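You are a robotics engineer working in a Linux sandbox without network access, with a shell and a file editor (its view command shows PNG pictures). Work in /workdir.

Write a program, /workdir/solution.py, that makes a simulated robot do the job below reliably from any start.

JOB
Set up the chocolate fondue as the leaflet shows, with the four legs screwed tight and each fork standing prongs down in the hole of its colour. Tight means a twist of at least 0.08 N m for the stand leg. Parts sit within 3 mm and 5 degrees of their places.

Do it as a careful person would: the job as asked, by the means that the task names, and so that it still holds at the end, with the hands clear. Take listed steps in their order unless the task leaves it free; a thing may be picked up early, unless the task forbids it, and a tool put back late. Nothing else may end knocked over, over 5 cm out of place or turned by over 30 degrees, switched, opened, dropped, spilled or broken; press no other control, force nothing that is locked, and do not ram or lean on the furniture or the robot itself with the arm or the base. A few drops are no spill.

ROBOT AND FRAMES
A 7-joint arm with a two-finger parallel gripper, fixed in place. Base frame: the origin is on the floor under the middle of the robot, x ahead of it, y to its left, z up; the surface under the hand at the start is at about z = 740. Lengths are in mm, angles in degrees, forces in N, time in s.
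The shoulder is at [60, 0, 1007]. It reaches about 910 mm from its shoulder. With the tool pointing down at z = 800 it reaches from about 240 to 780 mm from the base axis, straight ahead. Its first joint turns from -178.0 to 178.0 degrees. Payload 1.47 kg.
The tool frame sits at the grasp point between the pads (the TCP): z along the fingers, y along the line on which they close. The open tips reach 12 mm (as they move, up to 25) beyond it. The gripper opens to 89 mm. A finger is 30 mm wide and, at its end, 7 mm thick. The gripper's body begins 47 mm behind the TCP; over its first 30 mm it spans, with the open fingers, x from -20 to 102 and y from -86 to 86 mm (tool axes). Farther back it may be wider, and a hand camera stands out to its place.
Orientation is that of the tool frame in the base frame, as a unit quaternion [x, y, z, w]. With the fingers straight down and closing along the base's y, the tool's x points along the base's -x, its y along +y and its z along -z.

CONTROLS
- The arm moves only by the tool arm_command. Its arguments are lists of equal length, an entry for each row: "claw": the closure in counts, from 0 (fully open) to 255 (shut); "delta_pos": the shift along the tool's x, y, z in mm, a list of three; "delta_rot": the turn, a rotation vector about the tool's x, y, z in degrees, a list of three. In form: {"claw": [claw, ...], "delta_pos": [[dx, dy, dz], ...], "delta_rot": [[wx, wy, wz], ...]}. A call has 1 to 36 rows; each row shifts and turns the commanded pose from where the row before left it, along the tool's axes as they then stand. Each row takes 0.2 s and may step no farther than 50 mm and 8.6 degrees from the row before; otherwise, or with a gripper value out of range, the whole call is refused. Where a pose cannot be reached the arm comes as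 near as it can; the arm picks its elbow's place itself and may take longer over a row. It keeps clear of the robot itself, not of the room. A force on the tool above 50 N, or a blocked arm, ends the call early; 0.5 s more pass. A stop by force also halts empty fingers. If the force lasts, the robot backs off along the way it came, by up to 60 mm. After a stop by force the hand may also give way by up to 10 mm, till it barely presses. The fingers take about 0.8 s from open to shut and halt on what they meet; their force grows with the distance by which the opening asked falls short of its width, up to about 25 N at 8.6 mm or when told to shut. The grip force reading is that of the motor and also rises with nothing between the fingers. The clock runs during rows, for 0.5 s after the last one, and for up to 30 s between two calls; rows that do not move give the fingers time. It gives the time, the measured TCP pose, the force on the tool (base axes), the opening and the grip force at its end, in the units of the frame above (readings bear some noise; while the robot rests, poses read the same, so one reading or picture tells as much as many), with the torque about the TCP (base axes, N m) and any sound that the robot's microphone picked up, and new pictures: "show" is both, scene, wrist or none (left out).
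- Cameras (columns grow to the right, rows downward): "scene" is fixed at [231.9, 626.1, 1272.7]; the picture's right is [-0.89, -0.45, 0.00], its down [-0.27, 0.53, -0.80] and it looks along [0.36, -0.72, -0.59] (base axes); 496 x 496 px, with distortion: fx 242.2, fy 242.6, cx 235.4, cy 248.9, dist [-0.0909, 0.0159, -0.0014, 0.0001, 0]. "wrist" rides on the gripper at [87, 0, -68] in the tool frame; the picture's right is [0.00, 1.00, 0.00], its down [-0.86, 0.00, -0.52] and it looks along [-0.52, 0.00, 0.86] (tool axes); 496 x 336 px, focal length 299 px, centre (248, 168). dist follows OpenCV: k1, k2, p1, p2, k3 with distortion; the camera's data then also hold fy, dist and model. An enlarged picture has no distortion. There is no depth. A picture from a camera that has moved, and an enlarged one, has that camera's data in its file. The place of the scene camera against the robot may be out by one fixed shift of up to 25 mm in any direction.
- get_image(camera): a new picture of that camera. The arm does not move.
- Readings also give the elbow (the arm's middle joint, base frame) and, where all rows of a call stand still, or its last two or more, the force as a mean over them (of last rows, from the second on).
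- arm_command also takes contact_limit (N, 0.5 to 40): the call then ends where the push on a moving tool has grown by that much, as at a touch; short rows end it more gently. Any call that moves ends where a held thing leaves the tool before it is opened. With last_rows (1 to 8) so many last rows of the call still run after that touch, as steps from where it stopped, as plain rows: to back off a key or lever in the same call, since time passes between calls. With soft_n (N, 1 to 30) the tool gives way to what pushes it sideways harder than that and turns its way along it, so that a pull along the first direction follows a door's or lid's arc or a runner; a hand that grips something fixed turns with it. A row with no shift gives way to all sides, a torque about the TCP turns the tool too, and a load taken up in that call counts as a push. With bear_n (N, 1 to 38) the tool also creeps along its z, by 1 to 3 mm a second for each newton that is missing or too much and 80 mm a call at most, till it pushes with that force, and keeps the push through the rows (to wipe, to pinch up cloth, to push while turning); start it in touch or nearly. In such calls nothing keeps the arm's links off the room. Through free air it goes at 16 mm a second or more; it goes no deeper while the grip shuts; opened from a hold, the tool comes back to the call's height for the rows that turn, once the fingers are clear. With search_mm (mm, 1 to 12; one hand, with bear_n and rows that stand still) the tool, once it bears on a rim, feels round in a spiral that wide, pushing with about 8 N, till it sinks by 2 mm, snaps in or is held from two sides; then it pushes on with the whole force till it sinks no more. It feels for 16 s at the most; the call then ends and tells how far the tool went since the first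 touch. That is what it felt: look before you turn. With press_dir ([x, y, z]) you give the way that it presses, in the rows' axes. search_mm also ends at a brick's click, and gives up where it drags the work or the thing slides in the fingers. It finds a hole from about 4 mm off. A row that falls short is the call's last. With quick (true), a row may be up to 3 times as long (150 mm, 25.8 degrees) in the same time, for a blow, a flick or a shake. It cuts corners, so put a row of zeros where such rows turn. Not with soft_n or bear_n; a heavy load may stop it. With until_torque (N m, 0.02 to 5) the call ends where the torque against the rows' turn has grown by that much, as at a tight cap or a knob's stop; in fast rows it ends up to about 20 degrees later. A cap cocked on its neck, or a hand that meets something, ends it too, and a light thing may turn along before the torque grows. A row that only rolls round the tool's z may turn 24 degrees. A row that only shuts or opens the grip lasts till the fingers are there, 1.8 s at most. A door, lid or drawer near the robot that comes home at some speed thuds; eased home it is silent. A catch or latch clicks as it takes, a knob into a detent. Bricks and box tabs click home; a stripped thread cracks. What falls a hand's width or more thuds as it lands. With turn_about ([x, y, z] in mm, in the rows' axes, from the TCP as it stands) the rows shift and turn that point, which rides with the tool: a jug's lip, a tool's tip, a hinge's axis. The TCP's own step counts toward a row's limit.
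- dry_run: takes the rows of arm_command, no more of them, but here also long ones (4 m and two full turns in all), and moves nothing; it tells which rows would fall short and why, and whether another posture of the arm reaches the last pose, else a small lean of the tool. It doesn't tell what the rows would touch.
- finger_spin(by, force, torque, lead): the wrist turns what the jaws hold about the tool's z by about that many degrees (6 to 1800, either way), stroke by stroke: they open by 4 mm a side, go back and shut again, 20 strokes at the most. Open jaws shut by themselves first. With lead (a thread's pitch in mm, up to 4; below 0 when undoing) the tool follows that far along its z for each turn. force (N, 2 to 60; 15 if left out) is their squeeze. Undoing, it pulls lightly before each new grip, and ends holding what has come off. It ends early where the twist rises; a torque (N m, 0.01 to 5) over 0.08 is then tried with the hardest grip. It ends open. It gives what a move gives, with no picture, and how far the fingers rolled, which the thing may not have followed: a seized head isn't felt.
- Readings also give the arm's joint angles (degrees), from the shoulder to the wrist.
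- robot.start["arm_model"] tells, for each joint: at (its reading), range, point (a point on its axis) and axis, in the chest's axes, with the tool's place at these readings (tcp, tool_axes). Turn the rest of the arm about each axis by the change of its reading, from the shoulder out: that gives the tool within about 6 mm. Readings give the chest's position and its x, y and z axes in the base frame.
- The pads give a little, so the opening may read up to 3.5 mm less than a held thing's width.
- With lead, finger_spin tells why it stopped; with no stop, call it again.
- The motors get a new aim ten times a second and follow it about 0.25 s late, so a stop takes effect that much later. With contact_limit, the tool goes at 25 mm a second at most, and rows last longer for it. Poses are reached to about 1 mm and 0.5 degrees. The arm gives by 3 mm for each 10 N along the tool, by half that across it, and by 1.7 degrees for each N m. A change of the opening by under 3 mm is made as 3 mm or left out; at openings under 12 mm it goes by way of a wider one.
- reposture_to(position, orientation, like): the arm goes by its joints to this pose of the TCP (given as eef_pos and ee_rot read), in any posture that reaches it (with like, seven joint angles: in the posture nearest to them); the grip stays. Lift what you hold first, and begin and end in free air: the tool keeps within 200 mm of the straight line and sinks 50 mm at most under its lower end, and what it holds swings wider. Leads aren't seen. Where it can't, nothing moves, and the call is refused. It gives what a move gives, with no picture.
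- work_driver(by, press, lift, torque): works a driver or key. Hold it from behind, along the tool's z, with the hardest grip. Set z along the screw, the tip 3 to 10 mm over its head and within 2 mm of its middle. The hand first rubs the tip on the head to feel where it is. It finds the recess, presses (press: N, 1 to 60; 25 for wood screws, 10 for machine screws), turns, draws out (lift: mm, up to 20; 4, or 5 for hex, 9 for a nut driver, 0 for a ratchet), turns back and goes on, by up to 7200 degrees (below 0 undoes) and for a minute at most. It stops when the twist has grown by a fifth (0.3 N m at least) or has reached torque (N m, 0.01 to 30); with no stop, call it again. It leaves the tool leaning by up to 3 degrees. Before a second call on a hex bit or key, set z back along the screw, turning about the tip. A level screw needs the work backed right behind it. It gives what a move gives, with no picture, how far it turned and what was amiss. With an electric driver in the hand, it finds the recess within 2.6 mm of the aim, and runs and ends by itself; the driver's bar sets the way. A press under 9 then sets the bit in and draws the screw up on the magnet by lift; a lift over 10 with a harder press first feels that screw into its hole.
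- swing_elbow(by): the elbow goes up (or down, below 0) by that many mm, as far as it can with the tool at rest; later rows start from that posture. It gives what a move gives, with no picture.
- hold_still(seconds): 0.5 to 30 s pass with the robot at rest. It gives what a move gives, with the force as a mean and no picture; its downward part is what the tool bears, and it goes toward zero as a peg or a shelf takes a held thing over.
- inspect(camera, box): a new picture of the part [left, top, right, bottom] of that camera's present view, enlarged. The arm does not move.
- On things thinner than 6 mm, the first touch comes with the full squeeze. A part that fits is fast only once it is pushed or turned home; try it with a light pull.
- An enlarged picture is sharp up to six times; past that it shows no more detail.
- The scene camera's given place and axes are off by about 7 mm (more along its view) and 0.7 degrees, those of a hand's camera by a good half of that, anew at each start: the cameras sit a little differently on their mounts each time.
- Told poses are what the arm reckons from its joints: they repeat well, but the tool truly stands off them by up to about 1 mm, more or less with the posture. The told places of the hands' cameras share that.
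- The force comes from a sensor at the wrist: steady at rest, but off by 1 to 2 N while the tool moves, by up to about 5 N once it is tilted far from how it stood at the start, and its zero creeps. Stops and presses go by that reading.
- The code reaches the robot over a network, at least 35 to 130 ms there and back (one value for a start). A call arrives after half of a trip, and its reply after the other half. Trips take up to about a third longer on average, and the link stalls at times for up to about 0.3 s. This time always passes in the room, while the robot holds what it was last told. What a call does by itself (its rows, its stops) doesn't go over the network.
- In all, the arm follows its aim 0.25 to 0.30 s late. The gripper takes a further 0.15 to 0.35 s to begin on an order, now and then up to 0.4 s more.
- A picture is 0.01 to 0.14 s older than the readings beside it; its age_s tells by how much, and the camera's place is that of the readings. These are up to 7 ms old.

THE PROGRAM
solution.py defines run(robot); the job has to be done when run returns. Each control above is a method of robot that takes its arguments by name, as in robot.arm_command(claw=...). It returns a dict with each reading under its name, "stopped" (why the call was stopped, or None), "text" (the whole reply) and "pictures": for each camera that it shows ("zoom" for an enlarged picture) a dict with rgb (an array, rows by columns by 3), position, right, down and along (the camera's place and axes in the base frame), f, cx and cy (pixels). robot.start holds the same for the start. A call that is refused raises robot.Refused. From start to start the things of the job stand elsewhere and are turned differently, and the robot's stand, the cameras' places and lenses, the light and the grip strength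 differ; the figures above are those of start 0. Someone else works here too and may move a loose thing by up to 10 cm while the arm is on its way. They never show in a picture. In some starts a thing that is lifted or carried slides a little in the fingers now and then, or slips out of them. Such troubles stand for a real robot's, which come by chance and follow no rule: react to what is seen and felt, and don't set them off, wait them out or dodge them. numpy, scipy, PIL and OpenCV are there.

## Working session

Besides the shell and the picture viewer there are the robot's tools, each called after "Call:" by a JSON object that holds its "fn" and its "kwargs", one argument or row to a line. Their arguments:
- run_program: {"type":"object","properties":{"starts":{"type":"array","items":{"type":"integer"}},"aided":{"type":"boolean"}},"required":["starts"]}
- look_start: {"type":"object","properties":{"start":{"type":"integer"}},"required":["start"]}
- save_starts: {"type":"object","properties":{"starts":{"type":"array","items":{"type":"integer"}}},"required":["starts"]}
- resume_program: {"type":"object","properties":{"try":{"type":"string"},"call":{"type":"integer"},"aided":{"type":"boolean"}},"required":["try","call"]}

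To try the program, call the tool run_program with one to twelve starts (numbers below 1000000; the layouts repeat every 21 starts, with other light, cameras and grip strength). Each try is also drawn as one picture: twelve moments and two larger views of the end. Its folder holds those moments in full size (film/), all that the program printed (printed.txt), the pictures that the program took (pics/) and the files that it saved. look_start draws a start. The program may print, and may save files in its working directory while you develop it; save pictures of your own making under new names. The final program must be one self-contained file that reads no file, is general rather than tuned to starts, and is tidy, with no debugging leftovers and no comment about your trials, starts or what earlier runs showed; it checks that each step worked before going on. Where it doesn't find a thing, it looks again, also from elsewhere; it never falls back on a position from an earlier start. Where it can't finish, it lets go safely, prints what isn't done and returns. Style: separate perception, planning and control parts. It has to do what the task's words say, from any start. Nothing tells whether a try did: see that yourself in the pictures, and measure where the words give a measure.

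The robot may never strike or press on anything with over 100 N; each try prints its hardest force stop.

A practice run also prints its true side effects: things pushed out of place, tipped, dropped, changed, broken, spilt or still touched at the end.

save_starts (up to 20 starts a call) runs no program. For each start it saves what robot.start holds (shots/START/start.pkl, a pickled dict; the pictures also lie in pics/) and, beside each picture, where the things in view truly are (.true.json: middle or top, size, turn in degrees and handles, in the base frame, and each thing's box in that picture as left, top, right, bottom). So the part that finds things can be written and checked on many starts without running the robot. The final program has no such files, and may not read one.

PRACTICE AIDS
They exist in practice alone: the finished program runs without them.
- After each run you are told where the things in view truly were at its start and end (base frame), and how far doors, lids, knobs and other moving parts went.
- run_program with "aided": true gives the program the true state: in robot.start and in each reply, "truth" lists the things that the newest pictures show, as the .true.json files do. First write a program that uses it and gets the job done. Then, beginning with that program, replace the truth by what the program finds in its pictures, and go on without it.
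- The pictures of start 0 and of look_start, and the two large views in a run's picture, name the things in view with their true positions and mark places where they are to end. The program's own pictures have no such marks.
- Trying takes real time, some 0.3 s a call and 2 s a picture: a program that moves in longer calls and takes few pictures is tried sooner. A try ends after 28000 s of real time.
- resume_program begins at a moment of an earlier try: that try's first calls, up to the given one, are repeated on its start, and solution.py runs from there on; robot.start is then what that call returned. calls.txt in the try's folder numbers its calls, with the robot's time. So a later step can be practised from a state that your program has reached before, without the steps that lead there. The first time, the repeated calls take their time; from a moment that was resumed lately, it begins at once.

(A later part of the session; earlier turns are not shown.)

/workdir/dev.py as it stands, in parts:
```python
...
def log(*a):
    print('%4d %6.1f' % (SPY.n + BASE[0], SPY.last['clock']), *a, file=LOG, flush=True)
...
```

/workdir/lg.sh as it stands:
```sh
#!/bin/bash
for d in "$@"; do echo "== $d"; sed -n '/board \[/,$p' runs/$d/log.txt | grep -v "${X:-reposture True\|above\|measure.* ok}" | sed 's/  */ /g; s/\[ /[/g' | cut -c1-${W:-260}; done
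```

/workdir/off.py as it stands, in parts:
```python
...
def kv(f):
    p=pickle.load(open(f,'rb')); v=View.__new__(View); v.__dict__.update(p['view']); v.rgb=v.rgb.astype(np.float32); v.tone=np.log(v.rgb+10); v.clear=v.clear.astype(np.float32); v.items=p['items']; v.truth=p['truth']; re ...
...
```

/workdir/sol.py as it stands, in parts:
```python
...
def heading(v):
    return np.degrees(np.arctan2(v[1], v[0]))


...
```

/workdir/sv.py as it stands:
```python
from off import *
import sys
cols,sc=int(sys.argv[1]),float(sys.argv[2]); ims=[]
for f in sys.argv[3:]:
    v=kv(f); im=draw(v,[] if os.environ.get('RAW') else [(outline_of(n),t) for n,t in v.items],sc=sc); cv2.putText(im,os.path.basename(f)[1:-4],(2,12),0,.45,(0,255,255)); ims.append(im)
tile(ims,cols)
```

```bash
cd /workdir; cat > tr.sh <<'EOF'
#!/bin/bash
for d in "$@"; do echo "== $d"; grep -A${A:-0} --no-group-separator "TROUBLE\|CRASH\|END {\|REFUSED\|board \[\|Error" runs/$d/log.txt | sed "s/  */ /g; s/\[ /[/g; s/'//g; s/fill, //; s/install, //" | cut -c1-${W:-170}; done
EOF
chmod +x tr.sh; ./tr.sh 018_start105 018_start106 018_start107 018_start111 018_start121; ./tr.sh 018_start122 | head -14
```

```text
== 018_start105
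 66 137.3 board [634.4 -20. 741.1 0. 0. -0.3] mount [-2.2 -2.9 2.5 -0.1 -0. 0.5] []
 301 680.1 TROUBLE the arm was stopped: stopped in row 8: the held thing left the tool; the commanded pose is now the measured one | [put_down, bring, follow] [386.2 276.
 334 739.6 TROUBLE the leg is not in the grip | [take, check_grip] [395.7 264.6 769.8] w0.0
 816 1678.4 CRASH ~~~~~~~~~^^^^^^^^^^^^^^^^^^^^^^^^
ValueError: cannot convert float NaN to integer
 816 1678.4 END {} 9 cpu 113
== 018_start106
 64 129.5 board [538.5 346.9 739. 0. 0. 45.2] mount [3.9 -7.9 8.6 -0.4 -0.8 -0.1] []
 145 266.5 TROUBLE the leg is not where it was | [seat, check_seat] [506.9 322.7 1006.9] w24.8
 361 757.1 TROUBLE the back left leg does not sit right | [seat] [506.8 321.5 1006.8] w25.2
 369 760.8 CRASH ~~~~~~~~~^^^^^^^^^^^^^^^^^^^^^^^^
ValueError: cannot convert float NaN to integer
 369 760.8 END {back left leg: the back left leg does not sit right} 19 cpu 95
== 018_start107
 61 122.9 board [654.2 31.8 739.7 0. 0. -0.8] mount [0.7 -1.9 7.2 0.4 -0. 0.2] []
 510 1173.5 TROUBLE the ring is not where it was | [find_sockets] [387.5 -390.9 859.8] w47.5
 526 1202.4 TROUBLE the ring is not where it was | [find_sockets] [387.8 -391.5 860. ] w88.8
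 545 1233.0 TROUBLE the ring is not where it was | [find_sockets] [388.7 -391.3 860.1] w88.8
 975 1893.5 END {ring: the ring is not where it was} 3 cpu 97
== 018_start111
 64 134.2 board [463.1 435. 738.9 0. 0. 44.8] mount [5.1 4.1 -3.5 -0.2 -0.3 0.2] []
 538 1250.1 TROUBLE the ring is not where it was | [find_sockets] [614.5 -5.1 860.7] w47.6
 556 1282.7 TROUBLE the ring is not where it was | [find_sockets] [615.9 -5.5 860.2] w88.4
 569 1307.3 TROUBLE the ring is not where it was | [find_sockets] [615.4 -5.6 860.4] w88.4
 996 2039.1 END {ring: the ring is not where it was} 3 cpu 109
== 018_start121
 64 135.6 board [522.5 386.7 739.6 0. 0. 46.1] mount [-1.6 2.1 -1.7 -0.2 0. 0.5] []
 144 364.6 TROUBLE the back left leg does not sit right | [seat] [492.3 361. 1006.4] w25.2
 172 394.4 TROUBLE the board is not where it was | [seat, insert] [523. 445.9 855.4] w15.6
 181 409.5 CRASH self.fill(seat)
 181 409.5 END {back left leg: the board is not where it was} 19 cpu 47
== 018_start122
 63 128.9 board [651.7 -26.8 739.5 0. 0. -0.1] mount [1.4 -0. 2.3 0.1 -0.3 -0.4] []
 146 353.8 TROUBLE the back left leg does not sit right | [seat] [612.6 -25.2 1007. ] w25.3
 165 376.0 TROUBLE the board is not where it was | [seat, insert] [690.6 14.5 857. ] w16.0
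 270 524.7 TROUBLE the leg is not where it was | [approach] [362.9 -371. 882.3] w30.4
 612 1140.9 TROUBLE the leg was moved | [review] [403.2 -414.5 1031.7] w89.0
 643 1180.3 TROUBLE the board is not where it was | [seat, insert] [693.3 -69.8 852.8] w15.7
 686 1241.7 TROUBLE the board is not where it was | [seat, insert] [690.7 -70. 854.1] w15.7
 723 1293.0 TROUBLE the board is not where it was | [seat, insert] [613.8 14.5 853.4] w16.0
 767 1355.8 TROUBLE the board is not where it was | [seat, insert] [615.8 13.9 854.5] w16.0
 805 1409.5 TROUBLE the board is not where it was | [seat, insert] [608.7 12.2 855. ] w16.0
 847 1465.8 TROUBLE the board is not where it was | [seat, insert] [607.3 -68.3 854.3] w15.7
 882 1514.8 TROUBLE the board is not where it was | [seat, insert] [613. -66.6 855. ] w15.7
 926 1574.1 TROUBLE the board is not where it was | [seat, insert] [613. -65.3 853.8] w15.7
```

```bash
cd /workdir && ./tr.sh 018_start110 018_start117; W=330 ./lg.sh 018_start121 | tail -22
```

```text
== 018_start110
 76 153.7 board [416.4 507. 739.4 0. 0. 43.9] mount [-2.7 -0.7 -2. 0.1 0.2 -0.5] [(leg, 1)]
 551 1289.0 TROUBLE no leg was found | [choose] [790.3 341.8 998.1] w88.8
 787 1742.7 TROUBLE no leg was found | [choose] [463.2 -2.7 1006.4] w88.8
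1025 2177.0 TROUBLE no leg was found | [choose] [652. 267.5 1006.6] w88.8
1292 2561.5 TROUBLE the inner left fork does not sit right | [seat] [393.2 472.6 1006.7] w20.7
1444 2918.1 TROUBLE the fork was moved | [review] [643.3 296.4 1008.9] w88.4
1536 3124.3 TROUBLE no fork was found | [choose] [666.4 364.9 1007.9] w88.4
1601 3244.4 TROUBLE the fork cant be put down as it is held | [seat, insert, bring] [223.5 663.4 784.8] w11.8
1614 3261.8 TROUBLE the fork cant be reached | [plan_move] [221.7 573.4 1040.5] w20.7
1619 3271.4 TROUBLE the fork cant be reached | [plan_move] [221.1 574.8 1040.6] w20.7
1676 3388.8 TROUBLE the fork is not where it was | [approach] [610.9 -78.2 848.1] w23.7
1706 3470.5 TROUBLE the fork is not where it was | [approach] [616.7 -126.4 844.8] w24.1
1806 3690.4 TROUBLE the fork is not in the grip | [take, check_grip] [628.2 -66.9 779.8] w0.0
1923 3919.8 TROUBLE the outer left fork does not sit right | [seat] [394.5 473.8 1006.2] w20.4
1976 4015.2 TROUBLE the fork was moved | [review] [613.9 116.6 1001.4] w88.8
2003 4054.9 TROUBLE the fork is not in the grip | [take, check_grip] [629.8 93.9 768.5] w0.0
2052 4157.0 END {front right leg: no leg was found, inner left fork: no fork was found, middle right fork: "the fork cant be reached", middle left fork: the fork is not i
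== 018_start117
 61 128.3 board [634.2 -18.5 742.1 0. 0. -0.1] mount [0.2 -4.9 6.9 0.3 -0.3 0.4] []
 182 416.8 TROUBLE the arm was stopped: stopped in row 8: the held thing left the tool; the commanded pose is now the measured one | [put_down, bring, follow] [762. -136.
 220 484.8 TROUBLE the arm was stopped: stopped in row 5: the held thing left the tool; the commanded pose is now the measured one | [put_down, bring, follow] [766.8 -132
 386 857.7 TROUBLE the leg is not where it was | [approach] [382.5 250.7 835.1] w27.9
 451 973.5 TROUBLE the arm was stopped: stopped in row 19: the held thing left the tool; the commanded pose is now the measured one | [seat, insert, bring, follow] [593.9
 890 1886.6 TROUBLE the leg was moved | [review] [602.7 -303.7 1006.4] w88.4
1123 2331.0 TROUBLE no leg was found | [choose] [663.9 -316.9 1007.7] w88.4
1360 2806.2 TROUBLE no leg was found | [choose] [657.7 -342.3 1007.2] w88.4
1731 3420.4 TROUBLE the middle right fork does not sit right | [seat] [585.3 -17.9 1009.7] w20.4
1766 3469.3 TROUBLE the fork was moved | [review] [618.5 -320.7 1006.6] w88.8
1768 3469.3 TROUBLE no fork was found | [choose] [618.5 -320.7 1006.6] w88.8
1887 3687.1 END {front right leg: no leg was found, middle right fork: no fork was found} 5 cpu 439
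 r = f(*a, **k)
 File "solution.py", line 2177, in fill
 self.recover(trouble)
 ~~~~~~~~~~~~^^^^^^^^^
 File "solution.py", line 2294, in g
 r = f(*a, **k)
 File "solution.py", line 2225, in recover
 hands.put_down(hands.origin if part.kind is FORK else None)
 ~~~~~~~~~~~~~~^^^^^^^^^^^^^^^^^^^^^^^^^^^^^^^^^^^^^^^^^^^^^
 File "solution.py", line 2103, in put_down
 self.lower(target, 5)
 ~~~~~~~~~~^^^^^^^^^^^
 File "solution.py", line 2294, in g
 r = f(*a, **k)
 File "solution.py", line 2085, in lower
 arm.align(shift(z=max(arm.tool[2, 3] - tool[2, 3], free)) @ tool)
 ~~~~~~~~~^^^^^^^^^^^^^^^^^^^^^^^^^^^^^^^^^^^^^^^^^^^^^^^^^^^^^^^^
 File "solution.py", line 1732, in align
 raise Trouble("the arm does not reach its aim")
<run_path>.Trouble: the arm does not reach its aim

 181 409.5 END {'back left leg': 'the board is not where it was'} 19 cpu 47
```

```bash
cd /workdir && W=190 X="reposture True\|above\|measure.* ok\|finger_spin\|spun" ./lg.sh 018_start105 | awk '$1>=280 && $1<=400 || $1>=560' | head -100
```

```text
== 018_start105
 282 647.6 plan leg c61 w16 h49 ln20 sk0 cam+1 tilt70 table [44. -3. -12. 148. 42. 30. 83.] cpu 61
 300 677.9 gripped w16.1 [-3.2 0.4 1.4] [-0.2 -0. -0.4] 0.40 v046
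 301 680.1 > arm_command {} | ft_torque: [-0.04, 0.02, 0.02] ; gripper_width: 0.0 ; stopped in row 8: the held thing left the tool; the commanded pose is now the measured one
 301 680.1 TROUBLE the arm was stopped: stopped in row 8: the held thing left the tool; the commanded pose is now the measured one | ['fill', 'install', 'put_down', 'bring', 'follow'] [386.2
 319 711.8 SEARCHED leg [382.5 332.5 807.4] lacks 0
 323 714.9 plan leg c58 w16 h49 ln20 sk0 cam+1 tilt70 table [37. -1. -9. 145. 40. 34. 77.] cpu 71
 334 739.6 TROUBLE the leg is not in the grip | ['fill', 'install', 'take', 'check_grip'] [395.7 264.6 769.8] w0.0
 352 771.9 SEARCHED leg [388.4 323.4 751.2] lacks 0
 356 774.9 plan leg c55 w16 h49 ln20 sk0 cam+1 tilt70 table [36. 7. -5. 135. 40. 36. 79.] cpu 80
 370 799.5 gripped w16.1 [-2.7 1. 1.2] [-0.2 -0. -0.5] 0.45 v061
 373 805.9 in_hand w16.1 [-2.4 -0.6 4.1] [0.1 0.2 0.4] 0.29 0.41 v062 
 377 811.9 lowered -4.6 FREE [66. 52. -11. 86. -30. 102. 150.]
 382 821.7 plan leg c2 w16 h46 ln90 sk0 cam+0 tilt0 END [36. -3. -2. 135. -0. 48. 0.] cpu 81
 400 844.1 gripped w16.1 [-0.1 0. -0. ] [0. 0. 0.] 0.36 v065
 572 1337.1 gripped w46.3 [-1.7 -0.1 -0. ] [0. 0. 0.] 0.59 v092
 575 1343.6 in_hand w46.3 [-0. 0.4 1.2] [0. 0. 0.] 0.64 0.64 v093 T[holder [2.4 -0.3 1.7] y122.0 t0]
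 576 1343.6 track [0.7 0.3] 0.01 s0.68 n70 v094
 584 1354.3 lowered 1.9 touch [14. 34. -18. 102. 14. 46. -11.]
 591 1361.9 track [-0.4 -0.3] 0.04 s0.62 n431 v095
 592 1361.9 on_seat tea light holder [0.2 0.2 -0.4] [0.4 0.3 -0. ] 0.68 ['v096', 'v097'] T[holder [0.7 0.2 -0.9] y121.0 t0]
 593 1363.1 STATE ==== tea light
 596 1366.6 plan tea light c27 w38 h10 ln90 sk0 cam+0 tilt0 END [8. -3. 6. 142. 0. 41. -2.] cpu 100
 610 1386.2 gripped w38.0 [-1. 1.2 0. ] [0. 0. 0.] 0.70 v100
 613 1392.9 in_hand w38.0 [-0. -0.2 2.7] [-0. 0. 0.] 0.33 0.53 v101 T[holder [0.2 -0.6 -29.4] y121.0 t0] T[light [2.2 0.4 2.6] y140.0 t0]
 614 1392.9 track [0.9 0.2] 0.01 s0.72 n110 v102
 624 1405.7 lowered 4.4 touch [-1. 31. -1. 102. 1. 47. -2.]
 625 1408.7 > arm_command {'bear_n': 5, 'search_mm': 4} | mean force: [-1.04, -0.01, 3.41] ; ft_torque: [-0.02, 0.03, 0.02] ; gripper_width: 38.0 ; the tool went since the first touch: [-1.0
 625 1408.7 settled [-0.4 0. -7.8]
 632 1416.0 track [-1. -0.1] 0.02 s0.64 n440 v103
 633 1416.0 on_seat tea light [1.4 0.2 -0.4] [-0.2 0.1 -0. ] 0.71 ['v104', 'v105'] T[holder [1.6 -0.1 -8.8] y120.0 t0] T[light [1.6 0.9 -0.8] y140.0 t0]
 634 1417.3 STATE ==== ring
 640 1426.9 ring_turn 31.0 0.50 v107 T[t ring [-1. -1.6 7. ] y-59.0 t0]
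 643 1433.9 ring_turn 31.1 0.23 v108 T[t ring [1.5 2.9 7. ] y-59.0 t0]
 646 1439.0 ring_turn 30.8 0.26 v109 T[t ring [1.1 2.7 7. ] y-59.0 t0]
 650 1450.0 ring_turn 28.5 0.26 v110 T[t ring [-2.2 -1.2 7. ] y-59.0 t0]
 653 1453.7 ring_turn 30.9 0.36 v111 T[t ring [-1.7 -0.1 7. ] y-59.0 t0]
 653 1453.7 plan ring c7 w27 h2 ln90 sk0 cam+0 tilt0 END [-41. 15. -2. 121. 1. 44. 0.] cpu 103
 669 1478.5 gripped w26.5 [-2.2 0.3 0. ] [0. 0. 0.] 0.49 v113
 672 1485.5 in_hand w26.5 [3.1 0.3 -1.4] [0. -0.3 -0. ] 0.45 0.69 v114 T[holder [-0.2 -1.6 -102.1] y120.0 t0] T[light [-0.2 -0.6 -94.1] y140.0 t0] T[t ring [-0.2 -0.6 -1.1] y-1.0 t0]
 673 1485.5 track [2.3 0.9] -0.98 s0.71 n181 v115
 683 1498.4 lowered 8.1 touch [-28. 31. 25. 95. -15. 58. -11.]
 684 1502.2 > arm_command {'bear_n': 5, 'search_mm': 4} | mean force: [-0.3, -0.42, 0.97] ; ft_torque: [-0.15, -0.03, 0.02] ; gripper_width: 26.5 ; the tool went since the first touch: [0.0,
 684 1502.2 settled [0.3 -0.1 -7.5]
 691 1509.5 track [-2.2 -0.8] 1.00 s0.63 n444 v116
 692 1509.5 on_seat ring [0.7 0.1 -0.2] [0.2 0.7 0. ] 0.73 ['v117', 'v118'] T[holder [1.7 -0.1 -75.9] y120.0 t0] T[light [1.7 0.9 -67.9] y140.0 t0] T[t ring [0.7 -0.1 -0.9] y0.0 t0]
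 693 1510.8 STATE ==== pot
 696 1514.6 plan pot c23 w8 h33 ln90 sk0 cam+0 tilt0 END [-22. 38. 0. 79. -0. 62. -36.] cpu 105
 709 1531.7 gripped w8.1 [-1.7 2.3 -0. ] [0. 0. 0.] 0.39 v121
 712 1538.9 in_hand w8.1 [-0. -0. 2.5] [0. 0. -0.] 0.19 0.38 v122 T[ue pot [3. -1.9 -1.4] y-91.0 t2]
 713 1538.9 track [0.2 -0.1] 0.01 s0.50 n98 v123
 720 1548.8 lowered 11.8 touch [-9. 34. 12. 82. -8. 66. 79.]
 721 1556.1 > arm_command {'bear_n': 5, 'search_mm': 4} | mean force: [-1.23, 1.39, 0.97] ; ft_torque: [0.0, -0.16, 0.01] ; gripper_width: 8.1 ; the tool went since the first touch: [-1.1, 0
 721 1556.1 settled [-1. 0.7 -13.2]
 728 1564.7 track [-0.3 0. ] -0.02 s0.64 n444 v124
 729 1564.7 on_seat pot [1.3 -0.1 0. ] [-0.2 0.2 1.1] 0.77 ['v125', 'v126'] T[ue pot [2.3 0.8 -2.1] y-93.0 t0]
 730 1566.2 STATE ==== lid
 733 1570.0 plan lid c14 w26 h24 ln90 sk0 cam+0 tilt0 END [-0. -9. -19. 145. -4. 43. -1.] cpu 107
 749 1591.1 gripped w25.5 [0.5 -1. 0. ] [0. 0. 0.] 0.55 v129
 752 1597.7 in_hand w25.5 [-0. 0.9 -0.8] [0. 0. 0.] 0.45 0.52 v130 T[holder [-0.4 1.9 -163.7] y120.0 t0] T[light [-0.4 2.9 -155.7] y140.0 t0] T[t ring [-1.4 1.9 -88.7] y0.0 t0] T[ot lid [1.6
 753 1597.7 track [1. -0.5] 0.02 s0.61 n311 v131
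 763 1610.3 lowered 4.5 touch [5. 21. -9. 94. 4. 65. -4.]
 764 1613.3 > arm_command {'bear_n': 5, 'search_mm': 4} | mean force: [-1.42, 0.75, 1.75] ; ft_torque: [0.01, 0.02, -0.01] ; gripper_width: 25.5 ; the tool went since the first touch: [-0.6,
 764 1613.3 settled [-0.6 0.9 -5.1]
 771 1620.6 track [-1. 0.1] -0.05 s0.64 n444 v132
 772 1620.6 on_seat lid [1.3 0. 0.3] [-0. 0.1 -0. ] 0.78 ['v133', 'v134'] T[holder [0.5 0.5 -142.6] y120.0 t0] T[light [0.5 1.5 -134.6] y140.0 t0] T[t ring [-0.5 0.5 -67.6] y0.0 t0] T[ot lid
 773 1621.9 STATE ==== back left dish
 776 1626.0 plan dish c22 w8 h14 ln90 sk0 cam+0 tilt0 END [26. -18. 1. 156. 1. 41. -48.] cpu 110
 792 1648.0 gripped w8.3 [-3.2 0.6 -0. ] [0. 0. 0.] 0.67 v137
 795 1653.6 in_hand w8.1 [0. -0. -0.2] [0. -0. -0.] 0.72 0.72 v138 T[g dish [0.5 2.2 -0.5] y-2.0 t0]
 796 1653.6 track [-0. -0.6] -0.01 s0.69 n70 v139
 804 1664.8 lowered -0.2 touch [25. 34. -15. 100. 12. 47. -55.]
 811 1673.1 track [-0.1 0.8] -0.01 s0.63 n400 v140
 812 1673.1 on_seat dish [0.3 0.2 -0.4] [-0.4 -0.5 -0. ] 0.69 ['v141', 'v142'] T[g dish [0.4 0.5 -1.1] y-3.0 t0]
 813 1674.3 STATE ==== back right dish
 816 1678.4 CRASH ~~~~~~~~~^^^^^^^^^^^^^^^^^^^^^^^^
 File "solution.py", line 2295, in g
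 if after: after(r, *a, **k)
 ~~~~~^^^^^^^^^^^^
 File "solution.py", line 2309, in <lambda>
 hook(None, 'plan_move', lambda r, sc, part, seat: log('plan', part.kind.name, desc(r[0]), 'END' if r[1] else 'table', r[0].posture.round(), 'cpu %d' % time.process_time()))
 ~~~~^^^^^^
 File "solution.py", line 2289, in desc
 return 'c%d w%d h%d ln%d sk%d cam%+d tilt%d' % (pl.cost, g.width, apply(g.hold, 25 * Z)[2], round(-np.degrees(np.arcsin(z[2]))), rotation_vector(g.skew)[0], np.sign(g.hold[2, 0]), angle_bet
 ~~~~~^^^^^^^^^^^^^^^^^^^^^^^^^^^^^^
ValueError: cannot convert float NaN to integer
 816 1678.4 END {} 9 cpu 113
```

```bash
cd /workdir && grep -v "reposture True" runs/018_start105/log.txt | awk '$1>=274 && $1<=370' | grep "measure leg" | cut -c1-150; ls runs/018_start105/v04[4-7]* runs/018_start105/v05[3-5]* runs/018_start105/v06[0-2]*; python3 sv.py 3 1 runs/018_start105/v04[5-7]* runs/018_start105/v05[3-4]* runs/018_start105/v061*
```

```text
 282  647.6 measure leg ok 0.75 [381.1 297.8 749.6] moved [-0.6 -1.8  0. ] -0.2 v044
 288  663.9 measure leg ok 0.59 [381.3 298.6 749.6] moved [0.4 0.8 0. ] -0.3 v045
 319  711.8 measure leg ok 0.81 [392.9 282.7 749.6] moved [0.5 1.  0. ] -0.2 v050
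 323  714.9 measure leg ok 0.79 [393.2 283.1 749.6] moved [0.3 0.4 0. ] -0.0 v052
 329  731.2 measure leg ok 0.59 [393.4 284.  749.6] moved [0.5 1.4 0. ] 0.0 v053
 352  771.9 measure leg ok 0.76 [418.2 330.7 749.6] moved [0.3 0.8 0. ] -0.5 v057
 356  774.9 measure leg ok 0.76 [418.2 331.1 749.6] moved [0.1 0.5 0. ] -0.1 v059
 362  789.4 measure leg ok 0.53 [418.9 331.5 749.6] moved [0.9 0.9 0. ] -0.3 v060
runs/018_start105/v044_loc.pkl
runs/018_start105/v045_loc.pkl
runs/018_start105/v046_grip.pkl
runs/018_start105/v047_trouble.pkl
runs/018_start105/v053_loc.pkl
runs/018_start105/v054_trouble.pkl
runs/018_start105/v055_above.pkl
runs/018_start105/v060_loc.pkl
runs/018_start105/v061_grip.pkl
runs/018_start105/v062_held.pkl
```

View /workdir/v/a.png

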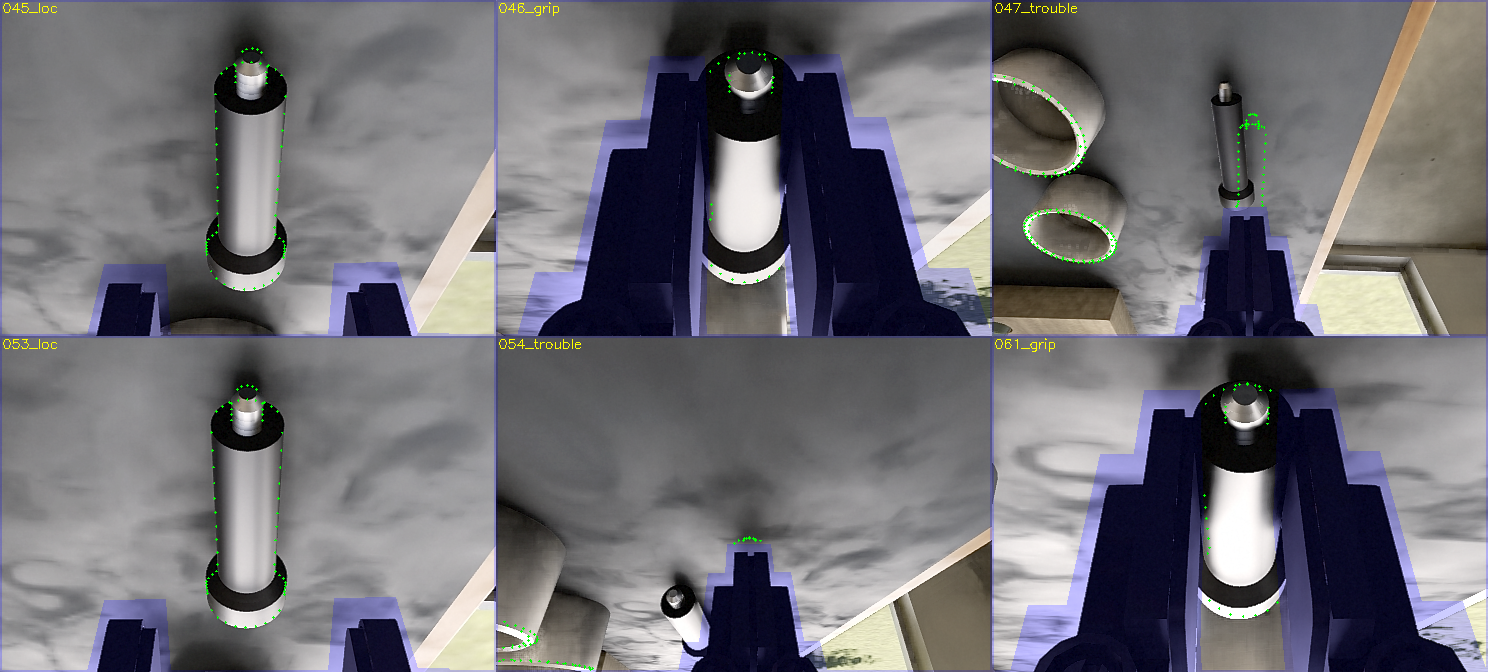

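```bash
cd /workdir && W=175 X="reposture True\|above\|finger_spin\|spun\|track\|> arm" ./lg.sh 018_start117 | awk '$1>=150 && $1<=480' | grep -v "measure [^l]" | head -60;  W=175 X="reposture True\|above\|finger_spin\|spun\|track\|> arm" ./lg.sh 018_start117 | awk '$1>=640 && $1<=900' | grep -v "measure [^l]" | head -40
```

```text
 159 386.3 on_seat leg [0.8 0.1 -0.4] [0.4 -0.3 -0. ] 0.56 ['v019', 'v020'] 
 160 387.8 STATE ==== back right leg
 164 391.5 measure leg ok 0.56 [801.2 -372.9 749.6] moved [-0.5 -0.7 0. ] -0.3 v022
 165 391.5 measure leg ok 0.54 [785.2 -134. 749.6] moved [0. 0. 0.] 0.0 v023
 165 391.5 plan leg c68 w16 h63 ln0 sk0 cam-1 tilt2 table [-10. 57. -3. 54. 3. 67. -15.] cpu 46
 169 399.2 measure leg ok 0.41 [785.8 -136.4 749.6] moved [0.6 -3.3 -0. ] -1.2 v024
 181 414.5 gripped w16.0 [-2.4 -0.6 -0.1] [-0. 0. 0.] 0.32 v025
 182 416.8 TROUBLE the arm was stopped: stopped in row 8: the held thing left the tool; the commanded pose is now the measured one | ['fill', 'install', 'put_down', 'bring', '
 200 446.9 measure leg ok 0.53 [759.9 -131. 749.6] moved [-1.6 3.4 -0. ] 1.6 v029
 200 446.9 SEARCHED leg [822.7 -136.1 873.1] lacks 0
 204 450.1 measure leg ok 0.56 [801.1 -372.9 749.6] moved [-0.6 -0.7 0. ] -0.3 v031
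 205 450.1 measure leg ok 0.61 [761.3 -131.3 749.6] moved [1.5 -0.1 0. ] 0.3 v032
 205 450.1 plan leg c82 w16 h26 ln5 sk0 cam-1 tilt8 table [-10. 50. -1. 66. -1. 55. 0.] cpu 63
 209 469.6 measure leg ok 0.42 [757.8 -132.4 749.6] moved [-2.1 -1.2 0. ] 0.3 v033
 219 482.8 gripped w15.6 [-0.6 -0.7 -0.1] [-0. -0. 0.] 0.36 v034
 220 484.8 TROUBLE the arm was stopped: stopped in row 5: the held thing left the tool; the commanded pose is now the measured one | ['fill', 'install', 'put_down', 'bring', '
 236 512.5 measure leg ok 0.47 [764.3 -143.7 749.6] moved [-0.2 1.4 0. ] 0.7 v038
 236 512.5 SEARCHED leg [795.9 -137.5 831.8] lacks 0
 240 515.6 measure leg ok 0.55 [800.8 -373. 749.6] moved [-0.9 -0.8 0. ] -0.4 v040
 241 515.6 measure leg ok 0.44 [763.6 -144.5 749.6] moved [0. 0.3 0. ] 1.9 v041
 241 515.6 plan leg c186 w16 h50 ln0 sk-35 cam-1 tilt2 table [-11. 55. 1. 57. -2. 66. -12.] cpu 70
 245 525.0 measure leg ok 0.43 [764.5 -145.1 749.6] moved [0.2 -1.4 0. ] -0.0 v042
 257 541.0 gripped w16.0 [-0.1 -1. -0. ] [-0. -0. 0.9] 0.37 v043
 261 551.6 in_hand w16.0 [-0.1 0.3 1. ] [-0. -0. -0.] 0.37 0.63 v044 T[nd leg [2.7 2. 0.7] y64.0 t94]
 271 564.3 lowered -0.8 touch [22. 14. 20. 140. -11. 24. 7.]
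 276 571.5 measure leg ok 0.62 [382.3 303.6 749.6] moved [0.8 3.1 0. ] 0.7 v045
 276 571.5 plan leg c29 w16 h52 ln40 sk0 cam-1 tilt50 table [43. 5. -1. 177. -2. -45. -0.] cpu 73
 282 584.2 measure leg ok 0.44 [384.3 302.5 749.6] moved [1.4 -0.5 0. ] 1.3 v046
 292 597.5 gripped w16.0 [-1. 0. -0.9] [-0. 0. 0.] 0.33 v047
 295 606.3 in_hand w16.0 [1. 0.5 0.8] [-0.1 0. 0.2] 0.34 0.50 v048 T[nd leg [0.2 0.1 0.3] y-68.0 t1]
 298 611.9 lowered -0.5 touch [91. 54. -32. 80. -10. 87. -46.]
 303 620.3 measure leg ok 0.54 [364.1 396.1 779.8] moved [-2.5 1.3 0. ] 0.0 v049
 303 620.3 plan leg c2 w16 h46 ln90 sk0 cam+0 tilt0 END [53. 11. -1. 118. 0. 51. 0.] cpu 75
 309 630.0 measure leg ok 0.42 [366.2 395.3 779.8] moved [2.1 -0.9 0. ] 0.0 v050
 321 645.2 gripped w16.0 [-0.6 -0.1 0. ] [0. 0. 0.] 0.38 v051
 324 654.5 in_hand w15.6 [0. 0.3 2.3] [0. -0. -0.] 0.35 0.47 v052 T[nd leg [0.5 -0.4 -2. ] y-122.0 t1]
 334 667.3 lowered -2.8 touch [11. 38. -22. 88. 16. 58. -14.]
 348 784.4 on_seat leg [0.6 -0.7 -0.3] [-0.1 -0.2 0. ] 0.62 ['v055', 'v056'] T[nd leg [1.8 -1.2 -1.8] y-122.0 t0]
 349 785.9 STATE ==== front left leg
 353 790.7 measure leg ok 0.58 [802.4 -371.9 749.6] moved [0.7 0.3 0. ] -0.4 v058
 354 790.7 measure leg ok 0.64 [700.5 -457.6 749.6] moved [-0.3 0. 0. ] 0.1 v059
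 354 790.7 plan leg c102 w16 h63 ln-30 sk0 cam+1 tilt27 table [-32. 53. -2. 70. -14. 33. 32.] cpu 77
 360 804.1 measure leg ok 0.56 [699.9 -459.1 749.6] moved [-0.6 -1.2 0. ] -0.4 v060
 370 817.3 gripped w16.0 [-0.6 -0.7 -0.3] [-0. -0. 0.1] 0.23 v061
 374 829.9 in_hand w16.0 [-7.6 -0.2 8. ] [0. 1.5 0. ] 0.21 0.38 v062 T[nd leg [-0.2 -4.2 10.9] y-19.0 t92]
 377 834.9 lowered -3.8 FREE [47. 24. 3. 119. -22. 58. 151.]
 382 844.9 measure leg ok 0.74 [379.4 297.2 749.6] moved [-1.4 -5.2 0. ] 0.6 v063
 382 844.9 plan leg c58 w16 h49 ln20 sk0 cam+1 tilt70 table [40. -3. -8. 148. 42. 30. 82.] cpu 82
 386 857.7 measure leg NO -0.07 [379.4 297.2 749.6] moved [0. 0. 0.] 0.0 v064
 386 857.7 TROUBLE the leg is not where it was | ['fill', 'install', 'approach'] [382.5 250.7 835.1] w27.9
 401 889.8 measure leg ok 0.73 [402.9 349.4 749.6] moved [-0.1 -0.4 -0. ] 0.2 v067
 401 889.8 SEARCHED leg [379.4 297.2 749.6] lacks 0
 405 893.2 measure leg ok 0.71 [402.4 350.7 749.6] moved [-0.4 1.2 0. ] -0.0 v069
 405 893.2 plan leg c57 w16 h49 ln20 sk0 cam+1 tilt70 table [35. 6. 1. 138. 41. 31. 86.] cpu 92
 409 908.2 measure leg ok 0.51 [404.3 350.1 749.6] moved [1.6 0.7 0. ] -0.3 v070
 420 922.4 gripped w16.0 [-3.7 0.5 1.6] [0. -0. 0.] 0.46 v071
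 423 929.2 in_hand w16.0 [-0.2 -0.4 0.1] [-0. -0. -0.] 0.40 0.42 v072 
 429 938.2 lowered -3.8 FREE [64. 55. 2. 80. -38. 107. 154.]
 434 948.4 measure leg ok 0.53 [379.8 302.5 779.8] moved [-1.3 1. 0. ] 0.0 v073
 434 948.4 plan leg c1 w16 h46 ln90 sk0 cam+0 tilt0 END [44. 1. -0. 131. 0. 48. 0.] cpu 93
 640 1318.1 gripped w16.0 [-3.3 -0.6 -0. ] [0. 0. 0.] 0.37 v127
 643 1323.1 in_hand w16.0 [1.5 0.2 -5.8] [-0.1 0.1 0. ] 0.32 0.55 v128 
 654 1336.1 lowered 5.7 touch [-25. 24. 30. 111. -15. 49. 12.]
 655 1343.6 settled [-2.2 -1.4 -3.7]
 658 1345.8 in_hand w16.0 [0. -0. 2.6] [0.2 0. -0. ] 0.35 0.49 v130 
 669 1358.6 lowered 1.2 touch [-25. 23. 29. 113. -14. 48. 10.]
 670 1376.0 settled [-4.1 -0.9 -2.4]
 688 1502.8 on_seat leg [1.4 -0.6 -0.8] [0.4 -0.1 0. ] 0.52 ['v133', 'v134'] 
 689 1504.3 STATE ==== front right leg
 717 1559.8 measure leg NO 0.01 [739.8 267.6 749.6] moved [0. 0. 0.] 0.0 v143
 720 1564.1 measure leg NO 0.03 [556.5 356.9 749.6] moved [0. 0. 0.] 0.0 v144
 723 1570.0 measure leg NO 0.04 [848.1 -16. 749.6] moved [0. 0. 0.] 0.0 v145
 726 1575.3 measure leg NO 0.03 [686.1 -370.3 749.6] moved [0. 0. 0.] 0.0 v146
 729 1578.5 measure leg NO 0.00 [628.2 -336. 749.6] moved [0. 0. 0.] 0.0 v147
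 756 1630.2 measure leg ok 0.30 [556.2 225.3 749.6] moved [70.9 7.1 0. ] -179.4 v156
 756 1630.2 SEARCHED leg None lacks 0
 760 1633.7 measure leg NO 0.18 [556.2 225.3 749.6] moved [0. 0. 0.] 0.0 v158
 763 1637.2 measure leg NO 0.28 [556.2 225.3 749.6] moved [0. 0. 0.] 0.0 v159
 772 1654.2 measure leg NO 0.09 [740.5 235.4 749.6] moved [0. 0. 0.] 0.0 v162
 801 1713.0 measure leg NO 0.04 [566.2 266.9 749.6] moved [0. 0. 0.] 0.0 v171
 804 1716.8 measure leg NO 0.03 [742.2 256.8 749.6] moved [0. 0. 0.] 0.0 v172
 807 1720.9 measure leg NO -0.01 [556.8 355.9 749.6] moved [0. 0. 0.] 0.0 v173
 810 1728.6 measure leg NO -0.03 [691.3 -342.2 749.6] moved [0. 0. 0.] 0.0 v174
 813 1733.8 measure leg NO 0.01 [848.1 -15.8 749.6] moved [0. 0. 0.] 0.0 v175
 840 1787.6 measure leg NO 0.03 [559.8 271.2 749.6] moved [0. 0. 0.] 0.0 v184
 845 1795.1 measure leg NO -0.02 [545.9 439.2 749.6] moved [0. 0. 0.] 0.0 v185
 848 1803.5 measure leg NO -0.01 [694.9 -344.5 749.6] moved [0. 0. 0.] 0.0 v186
 851 1809.7 measure leg NO -0.02 [666.6 174.1 749.6] moved [0. 0. 0.] 0.0 v187
 854 1813.4 measure leg NO 0.04 [734.4 295.5 749.6] moved [0. 0. 0.] 0.0 v188
 881 1866.0 measure leg NO 0.09 [350.5 -463.7 749.6] moved [0. 0. 0.] 0.0 v197
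 884 1873.3 measure leg NO -0.02 [734.5 93.9 749.6] moved [0. 0. 0.] 0.0 v198
 887 1878.7 measure leg NO -0.04 [553.3 430.2 749.6] moved [0. 0. 0.] 0.0 v199
 890 1886.6 measure leg NO 0.01 [633.7 -323.5 749.6] moved [0. 0. 0.] 0.0 v200
 890 1886.6 SEARCHED leg [556.2 225.3 749.6] lacks 1
 890 1886.6 TROUBLE the leg was moved | ['fill', 'install', 'review'] [602.7 -303.7 1006.4] w88.4
```

```bash
cd /workdir && W=250 X="reposture True\|finger_spin\|spun\|track\|> arm" ./lg.sh 018_start117 | awk '$1>=446 && $1<=560' | grep -v "measure [^l]" | grep -v "above" | head -20; python3 - <<'EOF'
from off import *
for d,a in (('105',(45,53,57)),('117',(63,67))):
    for i in a:
        v=kv(glob.glob(f'runs/018_start{d}/v{i:03d}*')[0]); t=v.items[0][1]; print(d,i,t[:3,3],heading(t[:3,2]))
EOF
ls runs/018_start117/v07[5-9]* runs/018_start117/v08[0-1]*; RAW=1 python3 sv.py 3 1 runs/018_start117/v064* runs/018_start117/v07[6-8]* runs/018_start117/v133* runs/018_start117/v134*
```

```text
 450 969.0 gripped w15.6 [-0.3 0.1 0. ] [0. 0. 0.] 0.39 v075
 451 973.5 TROUBLE the arm was stopped: stopped in row 19: the held thing left the tool; the commanded pose is now the measured one | ['fill', 'install', 'seat', 'insert', 'bring', 'follow'] [593.9 23.3 882.4] w0.0
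 469 1001.7 measure leg NO -0.02 [739.6 23.6 749.6] moved [0. 0. 0.] 0.0 v079
 472 1005.3 measure leg NO -0.00 [739.5 -73.2 749.6] moved [0. 0. 0.] 0.0 v080
 499 1060.4 measure leg NO 0.06 [741.6 257.5 749.6] moved [0. 0. 0.] 0.0 v089
 502 1064.8 measure leg NO 0.06 [552.3 396.6 749.6] moved [0. 0. 0.] 0.0 v090
 505 1068.9 measure leg NO 0.05 [732.6 337.2 749.6] moved [0. 0. 0.] 0.0 v091
 508 1072.8 measure leg NO -0.01 [671.2 178.9 749.6] moved [0. 0. 0.] 0.0 v092
 511 1079.3 measure leg NO 0.08 [483.3 -347.6 749.6] moved [0. 0. 0.] 0.0 v093
 538 1133.6 measure leg NO 0.03 [548.3 392.4 749.6] moved [0. 0. 0.] 0.0 v102
 541 1141.5 measure leg NO -0.01 [707.5 -343.5 749.6] moved [0. 0. 0.] 0.0 v103
 544 1149.9 measure leg NO -0.01 [544.7 432.7 749.6] moved [0. 0. 0.] 0.0 v104
 547 1158.0 measure leg NO 0.03 [619.8 -307.7 749.6] moved [0. 0. 0.] 0.0 v105
 550 1161.1 measure leg NO -0.01 [623. -365.7 749.6] moved [0. 0. 0.] 0.0 v106
105 45 [379.52 338.29 751.7 ] -87.42771133087057
105 53 [388.4  323.42 751.7 ] -82.71503633571643
105 57 [411.27 369.76 751.7 ] -80.0137749474108
117 63 [376.77 336.81 751.7 ] -86.16449940125992
117 67 [398.97 388.91 751.7 ] -84.32915861664769
runs/018_start117/v075_grip.pkl
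runs/018_start117/v076_trouble.pkl
runs/018_start117/v077_above.pkl
runs/018_start117/v078_above.pkl
runs/018_start117/v079_loc.pkl
runs/018_start117/v080_loc.pkl
runs/018_start117/v081_above.pkl
```

View /workdir/v/a.png

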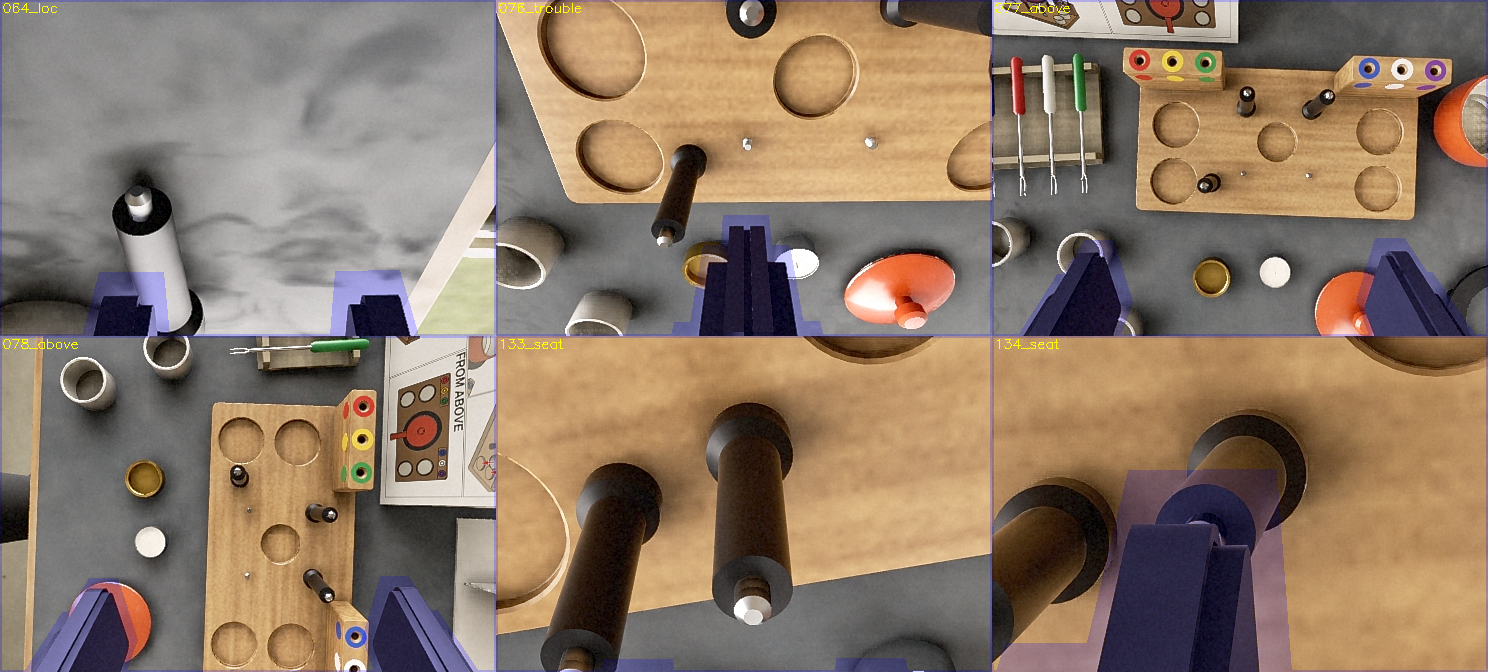

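```bash
cd /workdir && for s in 106 121 122; do W=210 X="reposture True\|above\|> arm\|measure.* ok" ./lg.sh 018_start$s | awk '$1>=110 && $1<=146' | sed 's/mean force.*gripper_width/../' | cut -c1-200; done; python3 sv.py 3 1 $(ls runs/018_start106/v*_seat.pkl | head -2) $(ls runs/018_start121/v*_seat.pkl | head -2) $(ls runs/018_start122/v*_seat.pkl | head -2)
```

```text
 120 213.8 gripped w16.0 [-0.1 0.3 0. ] [0. 0. 0.] 0.38 v013
 123 222.2 in_hand w16.0 [-0. 1.1 -0.2] [0.7 0. -0. ] 0.37 0.46 v014 
 124 222.2 track [-0.1 -1.7] -0.48 s0.50 n262 v015
 134 234.7 lowered -0.7 touch [53. 39. -17. 85. 12. 58. -11.]
 135 255.8 > finger_spin {'by': 360, 'lead': 1.0, 'torque': 0.16} | ..: 0.0 ; fingers rolled: 190.0 ; strokes: 2 ; stopped: the grip s
 135 255.8 spun [-4.7 -0.6 0.5] [49. 38. -11. 86. 7. 57. 2.]
 137 258.9 > finger_spin {'by': 1800, 'lead': 1.0, 'torque': 0.16} | ..: 0.0 ; fingers rolled: 0.0 ; strokes: 0 ; stopped: the jaws
 137 258.9 spun [0. 0. 0.] [48. 38. -11. 86. 8. 57. 1.]
 144 266.5 track [-0.4 -0.4] 0.01 s0.44 n512 v016
 145 266.5 on_seat leg [4.3 -5.9 -7.1] [-0.5 -0.2 -0. ] 0.03 ['v017', 'v018'] 
 145 266.5 TROUBLE the leg is not where it was | ['fill', 'install', 'seat', 'check_seat'] [506.9 322.7 1006.9] w24.8
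 122 227.8 gripped w16.0 [-0. -0. 0.] [0. 0. 0.] 0.56 v014
 125 234.9 in_hand w16.0 [0. -0. 0.5] [0.2 -0. -0. ] 0.54 0.56 v015 
 126 234.9 track [-0.5 0.1] 0.02 s0.64 n284 v016
 133 245.3 lowered -2.0 touch [31. 41. 17. 81. -13. 59. 5.]
 134 273.0 > finger_spin {'by': 360, 'lead': 1.0, 'torque': 0.16} | ..: 24.8 ; fingers rolled: 360.0 ; strokes: 4
 134 273.0 spun [0.7 0.9 -1.1] [32. 41. 16. 81. -12. 58. 4.]
 136 337.0 > finger_spin {'by': 1800, 'lead': 1.0, 'torque': 0.16} | ..: 24.8 ; fingers rolled: 1070.0 ; strokes: 7
 136 337.0 spun [0.6 -0.2 -3.9] [56. 42. -17. 81. 14. 59. 161.]
 137 357.9 > finger_spin {'by': 1800, 'lead': 1.0, 'torque': 0.16} | ..: 25.2 ; fingers rolled: 1.0 ; strokes: 2 ; stopped: the twis
 137 357.9 spun [0.3 0.2 0. ] [34. 42. 13. 81. -10. 59. 11.]
 143 364.6 track [0.3 -0.1] 0.08 s0.62 n500 v017
 144 364.6 on_seat leg [0. 0.3 7.3] [0.3 -0. -0. ] 0.52 ['v018', 'v019'] 
 144 364.6 TROUBLE the back left leg does not sit right | ['fill', 'install', 'seat'] [492.3 361. 1006.4] w25.2
 120 213.8 gripped w16.0 [-0.1 0.7 -0. ] [0. 0. 0.] 0.44 v014
 123 220.7 in_hand w16.0 [0. 0.6 -1.2] [0.6 -0. 0. ] 0.34 0.46 v015 
 124 220.7 track [-0.3 -0.2] -0.04 s0.58 n277 v016
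 127 226.7 lowered -0.3 touch [-21. 43. 31. 82. -24. 61. 15.]
 128 254.4 > finger_spin {'by': 360, 'lead': 1.0, 'torque': 0.16} | ..: 25.3 ; fingers rolled: 360.0 ; strokes: 4
 128 254.4 spun [-0.5 0.3 -0.6] [-11. 40. 17. 83. -14. 58. 10.]
 133 321.9 > finger_spin {'by': 1800, 'lead': 1.0, 'torque': 0.16} | ..: 25.0 ; fingers rolled: 1070.0 ; strokes: 7
 133 321.9 spun [1.1 1. -2. ] [21. 42. -27. 84. 21. 58. 160.]
 138 346.3 > finger_spin {'by': 1800, 'lead': 1.0, 'torque': 0.16} | ..: 25.3 ; fingers rolled: 1.0 ; strokes: 2 ; stopped: the twi
 138 346.3 spun [-0.1 -0.3 0.1] [-1. 40. 3. 83. -2. 58. 9.]
 145 353.8 track [-0.2 0. ] 0.06 s0.61 n503 v017
 146 353.8 on_seat leg [0.3 0.5 6.5] [0.7 -0.7 -0. ] 0.53 ['v018', 'v019'] 
 146 353.8 TROUBLE the back left leg does not sit right | ['fill', 'install', 'seat'] [612.6 -25.2 1007. ] w25.3
```

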